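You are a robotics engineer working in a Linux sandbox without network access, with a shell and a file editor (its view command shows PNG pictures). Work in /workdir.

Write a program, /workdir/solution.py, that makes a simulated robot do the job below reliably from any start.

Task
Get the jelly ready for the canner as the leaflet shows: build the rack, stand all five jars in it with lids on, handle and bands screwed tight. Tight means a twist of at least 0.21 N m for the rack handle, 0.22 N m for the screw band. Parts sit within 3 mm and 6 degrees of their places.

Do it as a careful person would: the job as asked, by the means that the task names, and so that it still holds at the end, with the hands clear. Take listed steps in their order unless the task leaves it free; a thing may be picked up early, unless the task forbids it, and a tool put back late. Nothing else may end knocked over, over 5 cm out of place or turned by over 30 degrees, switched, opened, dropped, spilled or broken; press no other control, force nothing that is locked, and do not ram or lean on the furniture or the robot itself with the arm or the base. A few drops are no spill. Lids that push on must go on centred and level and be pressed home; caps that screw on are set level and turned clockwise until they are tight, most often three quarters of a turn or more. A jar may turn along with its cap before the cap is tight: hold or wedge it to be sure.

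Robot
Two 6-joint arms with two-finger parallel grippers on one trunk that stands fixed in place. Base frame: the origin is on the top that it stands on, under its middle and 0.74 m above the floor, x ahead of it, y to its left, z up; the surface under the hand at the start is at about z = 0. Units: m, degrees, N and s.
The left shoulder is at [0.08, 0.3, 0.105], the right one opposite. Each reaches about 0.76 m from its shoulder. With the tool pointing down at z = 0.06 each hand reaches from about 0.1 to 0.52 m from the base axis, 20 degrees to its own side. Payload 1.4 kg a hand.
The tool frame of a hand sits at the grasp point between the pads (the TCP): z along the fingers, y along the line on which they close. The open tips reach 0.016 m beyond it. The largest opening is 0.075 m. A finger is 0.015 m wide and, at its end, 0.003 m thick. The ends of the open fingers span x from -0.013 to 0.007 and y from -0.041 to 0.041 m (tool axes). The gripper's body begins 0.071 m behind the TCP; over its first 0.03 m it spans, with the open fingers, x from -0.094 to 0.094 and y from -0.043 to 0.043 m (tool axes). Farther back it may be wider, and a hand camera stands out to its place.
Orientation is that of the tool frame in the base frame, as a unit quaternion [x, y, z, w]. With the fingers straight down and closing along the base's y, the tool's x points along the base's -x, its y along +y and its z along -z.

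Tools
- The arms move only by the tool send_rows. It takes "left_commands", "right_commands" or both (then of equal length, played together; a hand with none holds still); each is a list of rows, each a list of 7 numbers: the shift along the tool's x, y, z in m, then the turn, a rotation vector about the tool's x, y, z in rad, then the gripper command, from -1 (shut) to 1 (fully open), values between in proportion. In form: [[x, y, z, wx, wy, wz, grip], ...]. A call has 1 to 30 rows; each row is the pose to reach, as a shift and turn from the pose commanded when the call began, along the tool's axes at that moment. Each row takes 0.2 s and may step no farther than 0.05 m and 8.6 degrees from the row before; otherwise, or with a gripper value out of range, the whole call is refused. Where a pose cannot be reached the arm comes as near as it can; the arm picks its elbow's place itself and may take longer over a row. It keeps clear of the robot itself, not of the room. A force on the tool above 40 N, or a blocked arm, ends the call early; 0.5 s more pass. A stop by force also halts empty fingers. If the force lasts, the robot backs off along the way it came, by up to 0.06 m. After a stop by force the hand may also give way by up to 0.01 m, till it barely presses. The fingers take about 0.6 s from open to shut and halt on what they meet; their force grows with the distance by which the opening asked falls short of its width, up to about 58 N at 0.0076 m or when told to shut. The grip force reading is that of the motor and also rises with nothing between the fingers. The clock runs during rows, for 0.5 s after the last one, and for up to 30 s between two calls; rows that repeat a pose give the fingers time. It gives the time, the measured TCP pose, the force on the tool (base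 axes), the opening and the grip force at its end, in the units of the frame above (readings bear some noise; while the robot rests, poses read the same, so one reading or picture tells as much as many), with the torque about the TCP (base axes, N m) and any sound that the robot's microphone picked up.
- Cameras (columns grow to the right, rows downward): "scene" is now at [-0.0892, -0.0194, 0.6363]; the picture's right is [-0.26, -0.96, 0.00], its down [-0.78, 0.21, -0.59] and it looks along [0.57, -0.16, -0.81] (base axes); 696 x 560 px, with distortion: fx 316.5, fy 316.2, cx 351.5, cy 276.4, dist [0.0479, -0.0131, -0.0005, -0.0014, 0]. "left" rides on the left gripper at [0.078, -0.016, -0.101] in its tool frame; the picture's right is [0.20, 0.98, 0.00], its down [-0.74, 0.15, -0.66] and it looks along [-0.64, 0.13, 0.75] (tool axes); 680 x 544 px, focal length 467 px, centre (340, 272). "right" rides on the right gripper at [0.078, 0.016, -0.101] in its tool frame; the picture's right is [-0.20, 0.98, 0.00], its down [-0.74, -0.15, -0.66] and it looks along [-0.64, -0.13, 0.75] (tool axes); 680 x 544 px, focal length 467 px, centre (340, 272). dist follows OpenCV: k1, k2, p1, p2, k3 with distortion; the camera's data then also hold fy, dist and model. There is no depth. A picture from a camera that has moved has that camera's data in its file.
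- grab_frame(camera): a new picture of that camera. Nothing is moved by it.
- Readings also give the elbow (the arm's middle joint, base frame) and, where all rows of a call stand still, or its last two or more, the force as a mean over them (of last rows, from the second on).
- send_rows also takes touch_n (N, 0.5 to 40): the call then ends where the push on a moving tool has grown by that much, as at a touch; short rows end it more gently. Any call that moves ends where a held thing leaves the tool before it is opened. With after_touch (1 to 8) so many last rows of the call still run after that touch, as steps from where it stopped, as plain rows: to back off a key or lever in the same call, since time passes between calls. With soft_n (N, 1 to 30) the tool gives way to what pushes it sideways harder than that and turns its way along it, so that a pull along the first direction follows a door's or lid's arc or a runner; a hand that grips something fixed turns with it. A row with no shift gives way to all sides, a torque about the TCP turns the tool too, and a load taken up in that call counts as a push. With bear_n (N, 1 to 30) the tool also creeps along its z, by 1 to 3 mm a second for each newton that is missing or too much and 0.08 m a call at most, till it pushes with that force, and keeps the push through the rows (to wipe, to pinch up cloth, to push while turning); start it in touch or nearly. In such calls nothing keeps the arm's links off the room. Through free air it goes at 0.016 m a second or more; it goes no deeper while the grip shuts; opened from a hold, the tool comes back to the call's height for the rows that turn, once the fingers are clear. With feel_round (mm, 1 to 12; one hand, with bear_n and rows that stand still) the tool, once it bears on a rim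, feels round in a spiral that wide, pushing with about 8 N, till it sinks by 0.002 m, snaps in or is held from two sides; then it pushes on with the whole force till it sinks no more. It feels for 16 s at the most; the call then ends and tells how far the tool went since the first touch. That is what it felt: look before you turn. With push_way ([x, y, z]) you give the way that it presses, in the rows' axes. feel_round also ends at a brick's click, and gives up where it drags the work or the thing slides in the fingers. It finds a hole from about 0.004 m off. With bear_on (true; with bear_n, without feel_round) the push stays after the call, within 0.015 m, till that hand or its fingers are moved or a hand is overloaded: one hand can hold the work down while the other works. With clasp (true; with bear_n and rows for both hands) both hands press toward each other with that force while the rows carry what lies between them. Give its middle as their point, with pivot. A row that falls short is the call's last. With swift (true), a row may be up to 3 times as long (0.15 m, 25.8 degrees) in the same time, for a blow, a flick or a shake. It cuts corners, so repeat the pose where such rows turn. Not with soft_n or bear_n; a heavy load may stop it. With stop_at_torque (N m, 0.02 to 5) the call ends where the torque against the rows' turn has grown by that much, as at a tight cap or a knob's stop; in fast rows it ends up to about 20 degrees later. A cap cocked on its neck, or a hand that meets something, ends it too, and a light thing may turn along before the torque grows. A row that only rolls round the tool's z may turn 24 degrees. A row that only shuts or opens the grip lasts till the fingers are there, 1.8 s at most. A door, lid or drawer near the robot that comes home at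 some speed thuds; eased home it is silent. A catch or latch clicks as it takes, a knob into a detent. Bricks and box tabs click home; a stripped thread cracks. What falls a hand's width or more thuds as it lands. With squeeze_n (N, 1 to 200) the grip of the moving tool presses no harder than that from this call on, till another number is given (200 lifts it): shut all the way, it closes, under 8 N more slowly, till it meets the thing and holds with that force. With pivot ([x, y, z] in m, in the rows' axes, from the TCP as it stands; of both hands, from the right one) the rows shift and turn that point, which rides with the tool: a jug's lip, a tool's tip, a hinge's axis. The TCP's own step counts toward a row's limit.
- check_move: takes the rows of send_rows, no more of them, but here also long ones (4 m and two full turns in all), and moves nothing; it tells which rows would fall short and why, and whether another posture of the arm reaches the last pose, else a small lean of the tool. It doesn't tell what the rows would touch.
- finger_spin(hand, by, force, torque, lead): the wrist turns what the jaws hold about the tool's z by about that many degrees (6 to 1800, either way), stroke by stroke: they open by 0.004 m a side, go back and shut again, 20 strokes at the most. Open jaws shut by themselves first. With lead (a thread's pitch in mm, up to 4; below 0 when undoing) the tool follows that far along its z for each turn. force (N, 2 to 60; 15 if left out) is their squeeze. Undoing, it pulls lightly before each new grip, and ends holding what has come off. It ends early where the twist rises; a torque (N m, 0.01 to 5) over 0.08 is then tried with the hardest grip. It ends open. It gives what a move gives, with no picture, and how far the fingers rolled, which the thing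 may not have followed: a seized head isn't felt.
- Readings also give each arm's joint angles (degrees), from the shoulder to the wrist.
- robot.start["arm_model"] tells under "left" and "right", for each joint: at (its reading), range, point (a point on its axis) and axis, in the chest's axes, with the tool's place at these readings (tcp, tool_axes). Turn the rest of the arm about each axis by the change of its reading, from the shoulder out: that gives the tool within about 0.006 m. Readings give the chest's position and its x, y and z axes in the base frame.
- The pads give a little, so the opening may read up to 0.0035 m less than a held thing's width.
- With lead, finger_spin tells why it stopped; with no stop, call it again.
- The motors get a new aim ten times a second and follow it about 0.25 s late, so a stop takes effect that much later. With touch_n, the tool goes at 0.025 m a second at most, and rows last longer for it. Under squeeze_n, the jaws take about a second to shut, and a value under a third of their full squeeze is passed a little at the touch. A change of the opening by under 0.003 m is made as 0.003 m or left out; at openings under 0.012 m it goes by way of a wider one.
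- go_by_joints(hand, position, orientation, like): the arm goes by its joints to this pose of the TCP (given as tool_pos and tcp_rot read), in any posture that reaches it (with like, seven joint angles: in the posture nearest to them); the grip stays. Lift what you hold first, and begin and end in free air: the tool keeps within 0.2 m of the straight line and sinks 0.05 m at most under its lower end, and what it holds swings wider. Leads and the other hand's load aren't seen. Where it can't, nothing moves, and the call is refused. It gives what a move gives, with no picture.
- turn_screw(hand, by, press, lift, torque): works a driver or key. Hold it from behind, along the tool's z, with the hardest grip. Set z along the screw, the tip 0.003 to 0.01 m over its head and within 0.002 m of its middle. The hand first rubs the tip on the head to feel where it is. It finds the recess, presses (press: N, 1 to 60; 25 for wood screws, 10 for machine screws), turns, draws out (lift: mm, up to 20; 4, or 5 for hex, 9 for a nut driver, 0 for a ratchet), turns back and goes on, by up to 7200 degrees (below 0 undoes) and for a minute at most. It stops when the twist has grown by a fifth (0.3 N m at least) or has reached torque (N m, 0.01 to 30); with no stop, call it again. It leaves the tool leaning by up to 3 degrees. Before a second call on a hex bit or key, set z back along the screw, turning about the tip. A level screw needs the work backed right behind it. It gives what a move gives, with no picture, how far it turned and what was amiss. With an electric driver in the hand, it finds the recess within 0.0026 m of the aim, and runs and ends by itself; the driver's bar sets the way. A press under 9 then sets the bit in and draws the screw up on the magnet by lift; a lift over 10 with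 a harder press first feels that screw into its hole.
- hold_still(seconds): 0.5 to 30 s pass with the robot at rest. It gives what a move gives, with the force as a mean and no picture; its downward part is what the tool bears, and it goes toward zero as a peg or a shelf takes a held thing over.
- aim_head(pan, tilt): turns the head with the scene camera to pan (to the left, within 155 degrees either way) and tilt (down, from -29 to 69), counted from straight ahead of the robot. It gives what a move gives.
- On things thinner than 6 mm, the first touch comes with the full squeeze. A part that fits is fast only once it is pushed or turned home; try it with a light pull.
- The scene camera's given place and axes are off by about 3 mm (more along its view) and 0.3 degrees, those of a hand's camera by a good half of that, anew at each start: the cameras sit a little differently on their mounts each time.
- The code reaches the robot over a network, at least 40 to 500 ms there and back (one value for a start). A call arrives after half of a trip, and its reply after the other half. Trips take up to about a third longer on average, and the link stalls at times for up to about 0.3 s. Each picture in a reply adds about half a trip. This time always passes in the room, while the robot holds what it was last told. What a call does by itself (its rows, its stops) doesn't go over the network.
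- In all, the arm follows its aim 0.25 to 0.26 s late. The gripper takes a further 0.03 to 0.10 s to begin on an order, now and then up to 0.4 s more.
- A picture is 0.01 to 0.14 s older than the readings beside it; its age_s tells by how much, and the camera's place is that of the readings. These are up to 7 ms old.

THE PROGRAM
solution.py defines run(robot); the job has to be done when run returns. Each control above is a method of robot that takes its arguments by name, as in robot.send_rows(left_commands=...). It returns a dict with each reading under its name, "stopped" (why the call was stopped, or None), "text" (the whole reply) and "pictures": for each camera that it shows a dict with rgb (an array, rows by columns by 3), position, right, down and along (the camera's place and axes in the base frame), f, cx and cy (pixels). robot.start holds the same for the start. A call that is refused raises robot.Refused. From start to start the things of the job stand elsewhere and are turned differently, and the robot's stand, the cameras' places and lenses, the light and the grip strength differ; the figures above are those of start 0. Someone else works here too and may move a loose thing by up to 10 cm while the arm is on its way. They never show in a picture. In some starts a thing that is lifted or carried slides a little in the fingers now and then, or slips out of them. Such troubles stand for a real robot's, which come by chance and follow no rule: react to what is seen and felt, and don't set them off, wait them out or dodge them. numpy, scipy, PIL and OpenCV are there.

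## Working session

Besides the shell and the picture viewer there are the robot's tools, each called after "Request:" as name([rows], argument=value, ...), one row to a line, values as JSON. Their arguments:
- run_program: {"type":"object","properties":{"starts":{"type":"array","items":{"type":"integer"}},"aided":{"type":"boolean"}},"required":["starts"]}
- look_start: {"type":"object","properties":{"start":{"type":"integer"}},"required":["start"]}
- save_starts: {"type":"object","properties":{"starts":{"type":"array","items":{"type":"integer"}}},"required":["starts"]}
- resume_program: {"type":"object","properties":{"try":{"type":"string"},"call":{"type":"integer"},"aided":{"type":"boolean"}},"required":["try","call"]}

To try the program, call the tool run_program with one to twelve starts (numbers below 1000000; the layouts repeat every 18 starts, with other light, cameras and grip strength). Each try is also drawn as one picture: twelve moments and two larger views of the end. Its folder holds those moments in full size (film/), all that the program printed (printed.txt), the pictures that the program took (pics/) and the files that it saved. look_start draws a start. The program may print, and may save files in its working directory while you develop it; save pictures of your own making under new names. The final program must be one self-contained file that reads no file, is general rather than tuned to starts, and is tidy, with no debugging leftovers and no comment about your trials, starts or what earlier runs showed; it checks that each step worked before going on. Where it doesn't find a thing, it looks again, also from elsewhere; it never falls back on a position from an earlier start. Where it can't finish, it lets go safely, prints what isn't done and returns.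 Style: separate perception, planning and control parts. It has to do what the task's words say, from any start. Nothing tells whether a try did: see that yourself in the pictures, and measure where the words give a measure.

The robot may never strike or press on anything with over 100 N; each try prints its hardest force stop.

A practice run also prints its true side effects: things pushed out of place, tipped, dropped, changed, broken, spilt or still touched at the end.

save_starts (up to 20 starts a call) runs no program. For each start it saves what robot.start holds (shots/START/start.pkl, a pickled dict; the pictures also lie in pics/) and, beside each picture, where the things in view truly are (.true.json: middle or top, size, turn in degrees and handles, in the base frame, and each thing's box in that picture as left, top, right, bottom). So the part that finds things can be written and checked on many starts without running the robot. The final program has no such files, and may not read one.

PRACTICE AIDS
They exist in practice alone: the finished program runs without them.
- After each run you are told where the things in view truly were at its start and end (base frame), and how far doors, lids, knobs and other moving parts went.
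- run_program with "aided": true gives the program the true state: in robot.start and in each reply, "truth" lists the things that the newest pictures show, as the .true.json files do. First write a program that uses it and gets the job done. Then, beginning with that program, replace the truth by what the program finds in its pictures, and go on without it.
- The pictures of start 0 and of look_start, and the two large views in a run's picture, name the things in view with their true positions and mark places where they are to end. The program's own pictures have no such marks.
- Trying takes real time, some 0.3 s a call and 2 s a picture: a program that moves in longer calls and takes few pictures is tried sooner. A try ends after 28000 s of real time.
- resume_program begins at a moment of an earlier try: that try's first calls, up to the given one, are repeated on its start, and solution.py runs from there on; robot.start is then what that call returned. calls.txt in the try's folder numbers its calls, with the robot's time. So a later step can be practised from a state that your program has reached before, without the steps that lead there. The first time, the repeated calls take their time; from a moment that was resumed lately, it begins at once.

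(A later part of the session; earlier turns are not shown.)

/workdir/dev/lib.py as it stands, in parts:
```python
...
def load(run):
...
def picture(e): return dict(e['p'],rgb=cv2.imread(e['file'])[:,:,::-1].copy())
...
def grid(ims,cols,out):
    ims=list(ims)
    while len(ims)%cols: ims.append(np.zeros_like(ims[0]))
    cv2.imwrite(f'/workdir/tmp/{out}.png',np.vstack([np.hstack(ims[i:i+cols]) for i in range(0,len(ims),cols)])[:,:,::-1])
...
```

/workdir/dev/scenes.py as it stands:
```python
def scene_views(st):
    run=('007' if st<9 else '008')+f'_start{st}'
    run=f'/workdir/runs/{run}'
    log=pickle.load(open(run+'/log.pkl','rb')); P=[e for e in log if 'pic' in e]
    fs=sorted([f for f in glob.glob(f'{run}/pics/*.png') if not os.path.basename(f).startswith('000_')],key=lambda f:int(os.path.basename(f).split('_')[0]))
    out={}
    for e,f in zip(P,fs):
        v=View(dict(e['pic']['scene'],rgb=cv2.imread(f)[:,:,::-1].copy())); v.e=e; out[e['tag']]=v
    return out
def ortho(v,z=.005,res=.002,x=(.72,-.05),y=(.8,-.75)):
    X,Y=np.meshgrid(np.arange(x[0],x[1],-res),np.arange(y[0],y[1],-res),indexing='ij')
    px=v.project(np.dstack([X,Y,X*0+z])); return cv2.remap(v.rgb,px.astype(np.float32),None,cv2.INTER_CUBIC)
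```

```bash
cd /workdir; cat > /tmp/v.py <<'EOF'
exec(open('/workdir/dev/lib.py').read())
log,pics=load('035')
print([(i,p['cam']) for i,p in enumerate(pics) if p])
f=lambda i:cv2.resize(picture(pics[i])['rgb'],(680,544))
grid([f(i) for i in (3,5,6,7,9,10)],3,'out')
EOF
python3 /tmp/v.py
```

```text
[(1, 'right'), (2, 'right'), (3, 'left'), (4, 'scene'), (5, 'scene'), (6, 'left'), (7, 'right'), (8, 'scene'), (9, 'left'), (10, 'right'), (11, 'right')]
```

View /workdir/tmp/out.png

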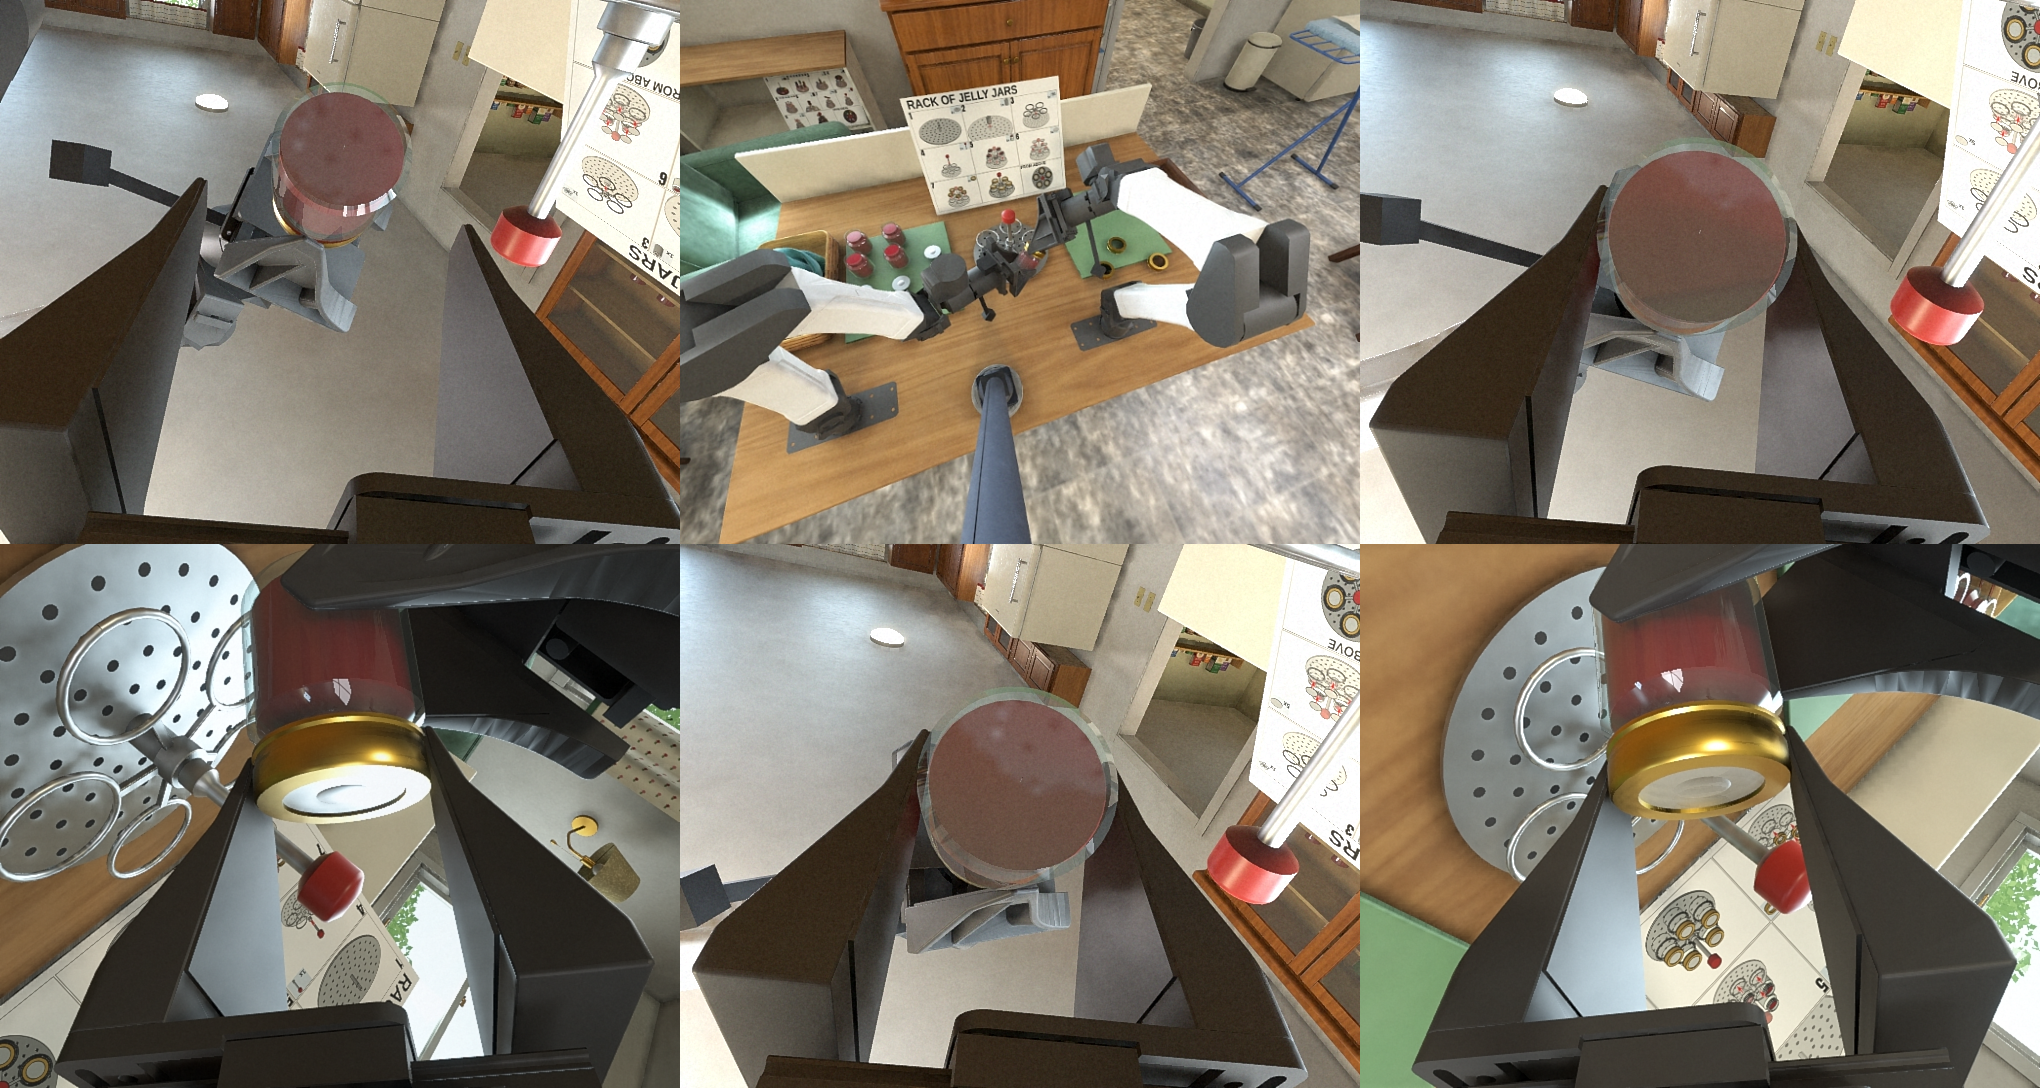

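```bash
cd /workdir; cat > /tmp/v.py <<'EOF'
exec(open('/workdir/dev/lib.py').read()); exec(open('/workdir/dev/scenes.py').read())
V=scene_views(0)
for k,v in V.items(): print(k,v.eye,v.frame[:3,2],v.e.get('head pan, tilt'))
ims=[]
for st in (0,1,2,3,4,5):
    V=scene_views(st); im=ortho(V['park'],res=.0017,x=(.74,-.05),y=(.75,-.8)); cv2.putText(im,str(st),(5,25),0,1,(255,255,0),2); ims.append(im)
grid(ims,2,'out')
EOF
python3 /tmp/v.py; cat dev/e6.py | head -60
```

```text
up [-0.089 -0.019  0.636] [ 0.57  -0.157 -0.806] None
park [-0.089 -0.019  0.636] [ 0.57  -0.157 -0.806] None
left [-0.103  0.04   0.631] [ 0.435  0.305 -0.847] None
right [-0.103 -0.04   0.631] [ 0.435 -0.305 -0.847] None
right2 [-0.103 -0.04   0.631] [ 0.435 -0.305 -0.847] None
def run(robot):
    R = Spy(robot)
    try:
        arms = {s: Arm(R, s) for s in SIDES}
        R.extra = lambda: dict(state={s: dict(tool=a.tool, cam=a.tool @ a.model.mount, aim=a.aim.copy(), read=a.read.copy(), width=a.width) for s, a in arms.items()})
        truth = list(R.truth); mid = np.array(truth_of(R, 'plate')[0]['centre'])
        raise_arms(arms)
        plate = do_calibration(R, arms, mid, ('right', 'left'))
        L, Rt = arms['left'], arms['right']
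        # part close-ups by the left arm (layout 15)
        def views(a, p, tag, specs):
            b = bearing(np.array(p) - BASES[a.side])
            for turn, lean, back, up in specs:
                yaw = b + np.radians(turn)
                T = pose(rot(np.radians(lean) * heading(b - np.pi / 2))) @ tool_pose((0, 0, 0), yaw); T[:3, 3] = np.array(p) - heading(yaw) * back + up * UP
                if a.model.joints(T) is None: print('no', tag, turn, lean); continue
                R.tag = tag; a.move(T); a.look()
            a.move(shifted(a.tool, [0, 0, .0]))
        views(L, [.322, .055, .053], 'stud', ((0, 0, 0, .035), (50, 5, .02, .025), (-50, 5, .02, .025), (0, 30, .03, .02)))
        views(L, [.496, .069, .026], 'spacer', ((0, 20, .03, .07), (0, 20, .01, .02), (0, 35, .02, .02), (-30, 20, .02, .04), (0, 20, .03, .08)))
        views(L, [.474, .279, .07], 'jar', ((0, 15, .03, .06), (0, 5, .0, .025), (0, 30, .02, .02), (40, 12, .01, .03), (-40, 12, .01, .03), (0, 12, .03, .05)))
        views(L, [.324, .278, .02], 'lid', ((0, 0, 0, .09), (0, 0, 0, .03), (0, 0, -.02, .05), (0, 30, .02, .025), (50, 0, 0, .05), (0, 0, 0, .1)))
        swing(L, 0)
        # own fingers at several openings, against the table
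        R.tag = 'fingers'
        for a in (L, Rt):
            a.move(tool_pose([.23, .08 if a is L else -.08, .1], np.pi * (-.75 if a is L else .75), 0), straight=False)
            for w in (.075, .05, .03, .012, 0):
                a.set_grip(w); a.look()
            a.set_grip(.075)
            swing(a, 0)
        views(Rt, [.406, -.225, .022], 'divider', ((0, 0, 0, .1), (0, 0, 0, .04), (40, 0, 0, .06), (0, 30, .03, .05), (-30, 0, .02, .1)))
        swing(Rt, 10)
        views(Rt, [.486, -.337, .12], 'handle', ((0, 20, .02, .04), (0, 25, .06, -.01), (0, 30, .08, -.04), (0, 15, .06, .02)))
        swing(Rt, 0)
        # stiffness: press on the table with shut fingers
        a = Rt; a.set_grip(0); R.tag = 'press'
        T = tool_pose([.25, -.09, .04], .8); a.move(shifted(T, [0, 0, .08]), straight=False); a.move(T)
        for z in np.arange(.024, .008, -.002):
            a.follow([solve_joints('right', shifted(T, [0, 0, z - .04]))], push=np.zeros(3)); a.take_reading(R.hold_still(seconds=.5))
        q = a.q
        for F in ((0, 0, -4), (0, 0, -8), (0, 0, -16), (0, 0, -24), (5, 0, -24), (-5, 0, -24), (0, 5, -24), (0, -5, -24), (0, 0, -12), (0, 0, 0)):
            a.follow([q, q], push=np.array(F, float)); a.take_reading(R.hold_still(seconds=.5)); R.note(F=F)
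        a.move(shifted(T, [0, 0, .08])); a.set_grip(.075)
        # left gripper seen by the right camera against the table
        Rt.move(tool_pose([.26, -.1, .2], 1.35, np.radians(22)), straight=False)
        R.tag = 'carve'
        for yaw in (50, 20, -10, -40, -70, -100, -130, -150):
            L.move(tool_pose([.27, .08, .085], np.radians(yaw)), straight=False); Rt.look()
        swing(L, 0); swing(Rt, 0)
    finally:
        R.save()
```

View /workdir/tmp/out.png

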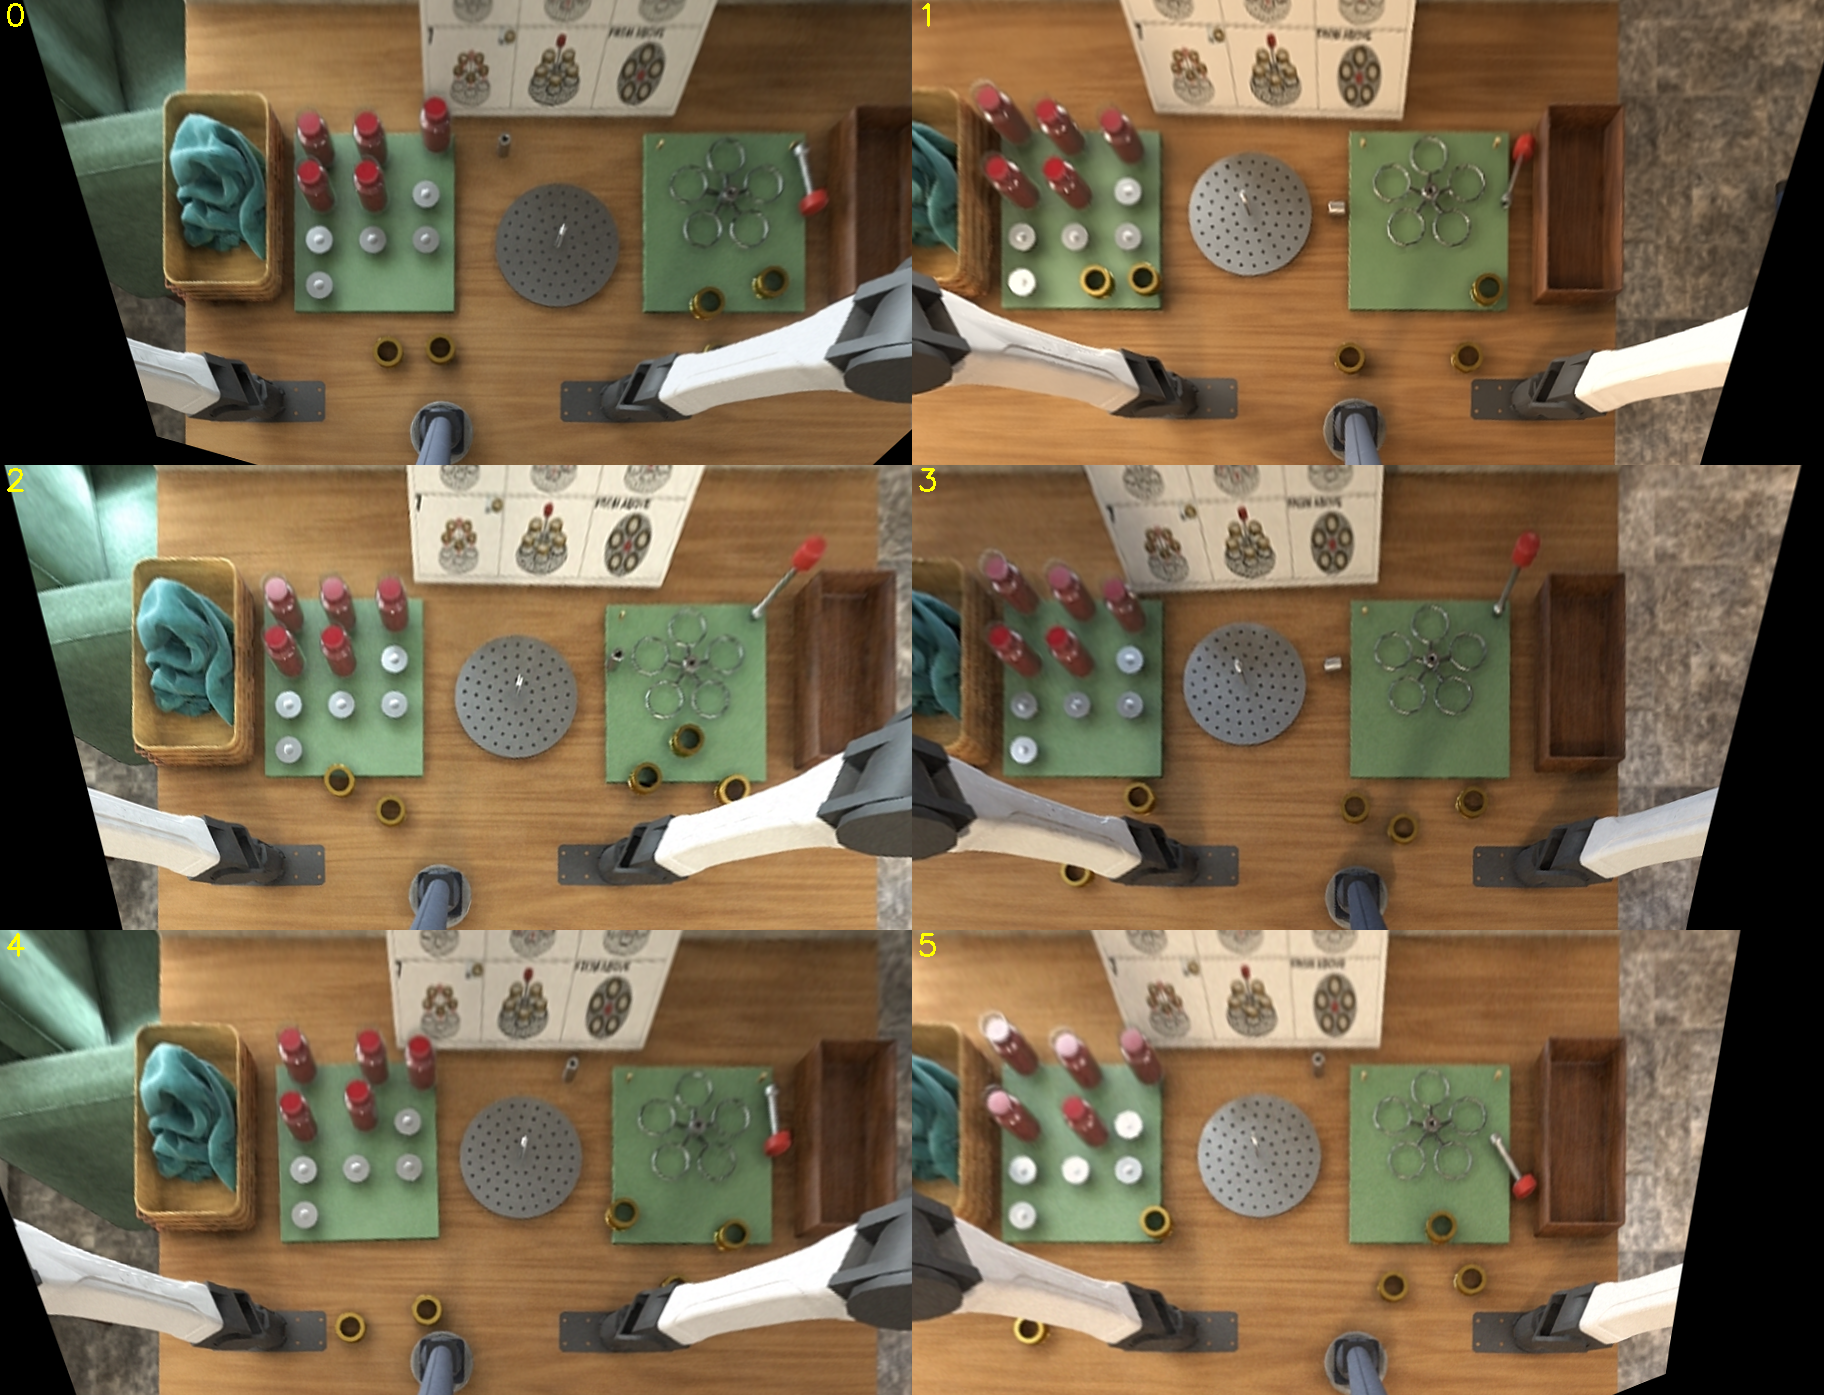

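```bash
cd /workdir/dev; ls; wc -l src/*; cat src/00_head.py src/10_kin.py src/20_view.py
```

```text
a2.py
a3.py
a4.py
ana.py
build.sh
cal5.py
cal6.py
common.py
crop.py
e1.py
e2.py
e3.py
e4.py
e5.py
e6.py
exp_base.py
fing.py
fitkin.py
geo.py
kin.py
lib.py
mont.py
scenes.py
spy.py
src
t1.py
t10.py
t10_.py
t11.py
t11_.py
t12.py
t12_.py
t13.py
t13_.py
t14.py
t14_.py
t15.py
t15_.py
t16.py
t16_.py
t2.py
t2_.py
t3.py
t3_.py
t4.py
t4_.py
t5.py
t5_.py
t6.py
t6_.py
t7.py
t7_.py
t8.py
t8_.py
t9.py
t9_.py
tb.py
tc.py
   11 src/00_head.py
  148 src/10_kin.py
  181 src/20_view.py
   45 src/21_hand.py
  168 src/22_fit.py
   19 src/23_parts.py
  147 src/30_room.py
  147 src/40_arm.py
  866 total
import heapq
import itertools
from dataclasses import dataclass, field
from functools import cache

import cv2
import numpy as np
from scipy.optimize import least_squares, linear_sum_assignment
from scipy.spatial import cKDTree
from scipy.spatial.transform import Rotation

# ---------------------------------------------------------------------------
# Geometry and the arms' kinematics
# ---------------------------------------------------------------------------

UP = np.array([0.0, 0.0, 1.0])
SIDES = ('left', 'right')
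BASES = {'left': np.array([0.06, 0.3, 0.0]), 'right': np.array([0.06, -0.3, 0.0])}
TOOL_DOWN = np.diag([-1.0, 1.0, -1.0])
JOINT_AXES = np.array([[0, 0, 1], [0, 1, 0], [0, 1, 0], [0, 1, 0], [-1, 0, 0], [0, 0, -1]], float)
JOINT_POINTS = np.array([[0, 0, 0], [0.02, 0, 0.105], [0.02, 0, 0.369],
                         [0.265, 0, 0.429], [0.265, 0, 0.355], [0.265, 0, 0.355]])
FULL_OPENING = 0.075
HOME_TCP = np.array([0.221, 0, 0.1887])
JOINT_LOW = np.radians([-148, -88, -55, -178, -88, -118])
JOINT_HIGH = np.radians([148, 118, 85, -2, 88, 118])
LINK_MASSES = ((1, 1.47, (0.02, 0, 0.24)), (2, 1.0, (0.14, 0, 0.42)), (3, 0.47, (0.29, 0, 0.39)),
               (4, 0.4, (0.265, 0, 0.34)), (5, 0.75, (0.255, 0, 0.28)))


def unit(v):
    return np.asarray(v, float) / np.linalg.norm(v)


def wrap(angle):
    return (angle + np.pi) % (2 * np.pi) - np.pi


def bearing(v):
    return np.arctan2(v[1], v[0])


def heading(angle):
    return np.array([np.cos(angle), np.sin(angle), 0.0])


def rot(vector):
    return cv2.Rodrigues(np.asarray(vector, float))[0]


def rotvec(matrix):
    return Rotation.from_matrix(matrix).as_rotvec()


def pose(turn=None, place=(0, 0, 0)):
    matrix = np.eye(4)
    if turn is not None:
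        matrix[:3, :3] = turn
    matrix[:3, 3] = place
    return matrix


def inverse(frame):
    return pose(frame[:3, :3].T, -frame[:3, :3].T @ frame[:3, 3])


def apply(frame, points):
    return np.asarray(points, float) @ frame[:3, :3].T + frame[:3, 3]


def shifted(frame, shift):
    return pose(frame[:3, :3], frame[:3, 3] + shift)


def nudge(six):
    return pose(rot(six[3:6]), six[:3])


def gap(a, b):
    """Shift and turn, in base axes, that take frame a to frame b."""
    return np.r_[b[:3, 3] - a[:3, 3], rotvec(b[:3, :3] @ a[:3, :3].T)]


def blend(a, b, part):
    step = gap(a, b) * part
    return pose(rot(step[3:]) @ a[:3, :3], a[:3, 3] + step[:3])


def nearest_rotation(columns):
    u, _, v = np.linalg.svd(np.column_stack(columns))
    return u @ v


def link_frames(side, q):
    frame, frames = pose(place=BASES[side]), []
    for axis, point, angle in zip(JOINT_AXES, JOINT_POINTS, q):
        turn = rot(axis * angle)
        frame = frame @ pose(turn, point - turn @ point)
        frames.append(frame)
    return frames


def forward(side, q):
    return link_frames(side, q)[-1] @ pose(TOOL_DOWN, HOME_TCP)


def joint_lines(frames):
    axes = np.array([f[:3, :3] @ axis for f, axis in zip(frames, JOINT_AXES)])
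    points = np.array([apply(f, point) for f, point in zip(frames, JOINT_POINTS)])
    return axes, points


def jacobian(side, q):
    frames = link_frames(side, q)
    axes, points = joint_lines(frames)
    return np.vstack([np.cross(axes, apply(frames[-1], HOME_TCP) - points).T, axes.T])


def gravity_torques(q):
    frames = link_frames('left', q)
    axes, points = joint_lines(frames)
    torques = np.zeros(6)
    for link, mass, centre in LINK_MASSES:
        arm = apply(frames[link], centre) - points
        torques[:link + 1] += 9.81 * mass * (axes[:, 1] * arm[:, 0] - axes[:, 0] * arm[:, 1])[:link + 1]
    return torques


def solve_joints(side, tool):
    """The joint angles that give this tool pose, or None beyond the arm's length."""
    wrist = apply(tool, (-0.044, 0, -0.1663)) - BASES[side]
    swing = bearing(wrist)
    m = rot((0, 0, -swing)) @ tool[:3, :3] @ TOOL_DOWN
    pitch = np.arctan2(m[0, 2], m[2, 2])
    out = np.hypot(wrist[0], wrist[1]) + 0.074 * np.sin(pitch) - 0.02
    high = wrist[2] + 0.074 * np.cos(pitch) - 0.105
    upper, fore = 0.264, np.hypot(0.245, 0.06)
    cosine = (out ** 2 + high ** 2 - upper ** 2 - fore ** 2) / (2 * upper * fore)
    if abs(cosine) > 1:
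        return None
    bend = np.arccos(cosine)
    shoulder = np.arctan2(out, high) - np.arctan2(fore * np.sin(bend), upper + fore * cosine)
    elbow = bend - np.arctan2(0.245, 0.06)
    return np.array([swing, shoulder, elbow, pitch - shoulder - elbow,
                     np.arcsin(np.clip(m[1, 2], -1, 1)), -np.arctan2(m[1, 0], m[1, 1])])


def tool_pose(place, yaw, lean=0.0):
    """Fingers down with the camera looking along yaw, then tipped that way by lean."""
    return pose(rot((0, 0, yaw)) @ rot((0, -lean, 0)) @ TOOL_DOWN, place)


def camera_mount(side):
    s = 1 if side == 'right' else -1
    turn = nearest_rotation([(-0.203 * s, 0.9792, 0), (-0.7385, -0.1535 * s, -0.6567),
                             (-0.643, -0.133 * s, 0.7542)])
    return pose(turn, (0.0778, 0.0161 * s, -0.1013))


# ---------------------------------------------------------------------------
# Perception: pictures and the rack plate
# ---------------------------------------------------------------------------

PLATE_RADIUS, PLATE_TOP = 0.104, 0.006
PLATE_HOLES = np.array([radius * heading(2 * np.pi * k / count)
                        for radius, count in ((0.028, 10), (0.048, 15), (0.068, 20), (0.088, 25))
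                        for k in range(count)])


class View:
    """An undistorted picture with its camera's pose and the part of it that the robot hides."""

    def __init__(self, picture, frame=None):
        self.rgb = np.ascontiguousarray(picture['rgb'])
        self.focal = picture['f']
        self.centre = np.array([picture['cx'], picture['cy']]) - 0.5
        self.matrix = np.array([[self.focal, 0, self.centre[0]], [0, self.focal, self.centre[1]], [0, 0, 1]])
        if 'dist' in picture:
            lens = self.matrix.copy()
            lens[1, 1] = picture['fy']
            self.rgb = cv2.undistort(self.rgb, lens, np.array(picture['dist'], float), None, self.matrix)
        self.told = pose(nearest_rotation([picture[k] for k in ('right', 'down', 'along')]), picture['position'])
        self.frame = self.told if frame is None else frame
        self.hidden = np.zeros(self.rgb.shape[:2], np.uint8)
        self.tensor = None

    @property
    def eye(self):
        return self.frame[:3, 3]

    def slopes(self):
        """The colour structure tensor (xx, xy, yy) of the picture's log tones."""
        if self.tensor is None:
            tone = np.log(cv2.GaussianBlur(self.rgb.astype(np.float32), (0, 0), 0.7) + 30)
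            du, dv = (cv2.Sobel(tone, cv2.CV_32F, *order) / 4 for order in ((1, 0), (0, 1)))
            self.tensor = np.dstack([(du * du).sum(2), (du * dv).sum(2), (dv * dv).sum(2)])
        return self.tensor

    def project(self, points):
        local = (np.asarray(points, float) - self.eye) @ self.frame[:3, :3]
        return local[..., :2] / np.maximum(local[..., 2:], 1e-3) * self.focal + self.centre

    def rays(self, pixels):
        flat = (np.asarray(pixels, float) - self.centre) / self.focal
        return np.concatenate([flat, np.ones(flat.shape[:-1] + (1,))], -1) @ self.frame[:3, :3].T

    def on_level(self, pixels, height):
        rays = self.rays(pixels)
        return self.eye + rays * (height - self.eye[2]) / np.minimum(rays[..., 2:], -1e-3)

    def shows(self, pixels, border=3):
        rows, columns = self.hidden.shape
        u, v = pixels[..., 0], pixels[..., 1]
        inside = (u > border) & (v > border) & (u < columns - 1 - border) & (v < rows - 1 - border)
        return inside & (self.hidden[np.where(inside, v, 0).astype(int), np.where(inside, u, 0).astype(int)] == 0)

    def hide(self, corners, spare=3):
        """Masks the outline of a convex body."""
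        ahead = corners[(corners - self.eye) @ self.frame[:3, 2] > 0.004]
        if len(ahead) > 2:
            hull = cv2.convexHull(np.clip(self.project(ahead), -9000, 9000).round().astype(np.int32))
            cv2.fillConvexPoly(self.hidden, hull, 1)
            cv2.polylines(self.hidden, [hull], True, 1, 2 * spare + 1)


def sample(image, pixels):
    grid = np.asarray(pixels, np.float32).reshape(-1, pixels.shape[-2], 2)
    values = cv2.remap(image, grid, None, cv2.INTER_LINEAR, borderMode=cv2.BORDER_REPLICATE)
    return values.reshape(pixels.shape[:-1] + image.shape[2:])


def dark_spots(view):
    """Centres of small dark grey ellipses, in pixels."""
    grey = cv2.GaussianBlur(view.rgb.astype(np.float32).mean(2), (0, 0), 0.8)
    ground = cv2.morphologyEx(grey, cv2.MORPH_CLOSE, cv2.getStructuringElement(cv2.MORPH_ELLIPSE, (31, 31)))
    count, labels, boxes, centres = cv2.connectedComponentsWithStats((grey < 0.8 * ground).astype(np.uint8))
    spots = []
    for label in range(1, count):
        left, top, wide, high, area = boxes[label]
        if not 14 < area < 700:
            continue
        patch = labels[top:top + high, left:left + wide] == label
        thin, long = np.linalg.eigvalsh(np.cov(np.nonzero(patch)))
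        colour = view.rgb[top:top + high, left:left + wide][patch].mean(0)
        if long < 8 * thin and area > 3.8 * np.pi * np.sqrt(thin * long) and np.ptp(colour) < 0.3 * colour.max():
            spots.append(centres[label])
    spots = np.reshape(spots, (-1, 2))
    return spots[view.shows(spots, 8)]


def grow_hole_match(seen, placed, seed):
    """Extends a match of two holes to all seen ones. Returns which fit, and their holes."""
    holes = cKDTree(PLATE_HOLES[:, :2])
    for reach in (0.04, 0.06, 0.09, 0.3, 0.3):
        miss, index = holes.query(placed)
        use = (miss < 0.004) & (np.linalg.norm(seen - seen[seed], axis=1) < reach)
        if use.sum() < 6:
            return np.zeros(len(seen), bool), index
        if reach < 0.05:
            spread = np.c_[seen, np.ones(len(seen))]
            placed = spread @ np.linalg.lstsq(spread[use], PLATE_HOLES[index[use], :2], rcond=None)[0]
        elif (mapping := cv2.findHomography(seen[use], PLATE_HOLES[index[use], :2])[0]) is not None:
            placed = cv2.perspectiveTransform(seen[None], mapping)[0]
    miss, index = holes.query(placed)
    return miss < 0.0008, index


def match_holes(seen):
    """Pairs spots, given on the plate's level, with the hole pattern."""
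    near, holes = cKDTree(seen), cKDTree(PLATE_HOLES[:, :2])
    spots, pattern = seen @ (1, 1j), PLATE_HOLES[:, :2] @ (1, 1j)
    one_fifth = np.flatnonzero((np.angle(pattern) + 0.01) % (2 * np.pi) < 0.4 * np.pi)
    best = np.zeros(len(seen), bool), None
    for a in np.argsort(near.query(seen, 7)[0].sum(1))[:4]:
        b = near.query(seen[a], 2)[1][1]
        for i in one_fifth:
            for j in holes.query(PLATE_HOLES[i, :2], 7)[1][1:]:
                scale = (pattern[j] - pattern[i]) / (spots[b] - spots[a])
                if 0.75 < abs(scale) < 1.3:
                    placed = (spots - spots[a]) * scale + pattern[i]
                    match = grow_hole_match(seen, np.c_[placed.real, placed.imag], a)
                    best = max(best, match, key=lambda m: m[0].sum())
        if best[0].sum() > 0.8 * len(seen):
            break
    return best


def sight_plate(view, middle):
    """The plate's pose in the camera's frame and the number of holes seen, or None."""
    spots = dark_spots(view)
    seen = view.on_level(spots, PLATE_TOP)[:, :2]
    near = np.linalg.norm(seen - middle[:2], axis=1) < 0.15
    if near.sum() < 16:
        return None
    fits, index = match_holes(seen[near])
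    if fits.sum() < max(16, 0.55 * near.sum()):
        return None
    holes, spots = PLATE_HOLES[index[fits]], spots[near][fits]
    _, turn, place = cv2.solvePnP(holes, spots, view.matrix, None, flags=cv2.SOLVEPNP_IPPE)
    turn, place = cv2.solvePnPRefineLM(holes, spots, view.matrix, None, turn, place)
    return pose(rot(turn.ravel()), place.ravel()), int(fits.sum())


def plate_pose(values):
    return pose(rot((0, 0, values[2])), (values[0], values[1], PLATE_TOP))


def plate_error(plate, seen):
    """How far a sighting is off the plate's pose; the hole pattern repeats every fifth of a turn."""
    turn = np.round(bearing((inverse(plate) @ seen)[:3, 0]) / (0.4 * np.pi)) * 0.4 * np.pi
    return gap(plate @ pose(rot((0, 0, turn))), seen)


def calibrate(sightings, mounts):
    """Fits both arms' models and the plate's pose to sightings of the plate.

    Returns the models, the plate's pose and each sighting's remaining error in m."""
    size = len(ArmModel.SPREAD)
    torques = [gravity_torques(s['read']) for s in sightings]

    def seen_plate(models, s, torque):
        model = models[s['side']]
        return forward(s['side'], model.true_joints(s['read'], s['ways'], torque)) @ model.mount @ s['plate']

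    def unpack(x):
        return {side: ArmModel(side, mounts[side], x[k * size:(k + 1) * size]) for k, side in enumerate(SIDES)}, plate_pose(x[-3:])

    def errors(x):
        models, plate = unpack(x)
        return np.array([plate_error(plate, seen_plate(models, s, t)) for s, t in zip(sightings, torques)])

    def residuals(x):
        return np.r_[(errors(x) / np.repeat([0.0004, 0.002], 3)).ravel(), x[:-3] / np.tile(ArmModel.SPREAD, 2)]

    first = seen_plate({side: ArmModel(side, mounts[side]) for side in SIDES}, sightings[0], torques[0])
    start = np.r_[np.zeros(2 * size), first[:2, 3], bearing(first[:3, 0])]
    x = least_squares(residuals, start, x_scale=np.r_[np.tile(ArmModel.SPREAD, 2), 0.01, 0.01, 0.04], max_nfev=8).x
    return *unpack(x), np.linalg.norm(errors(x)[:, :3], axis=1)
```

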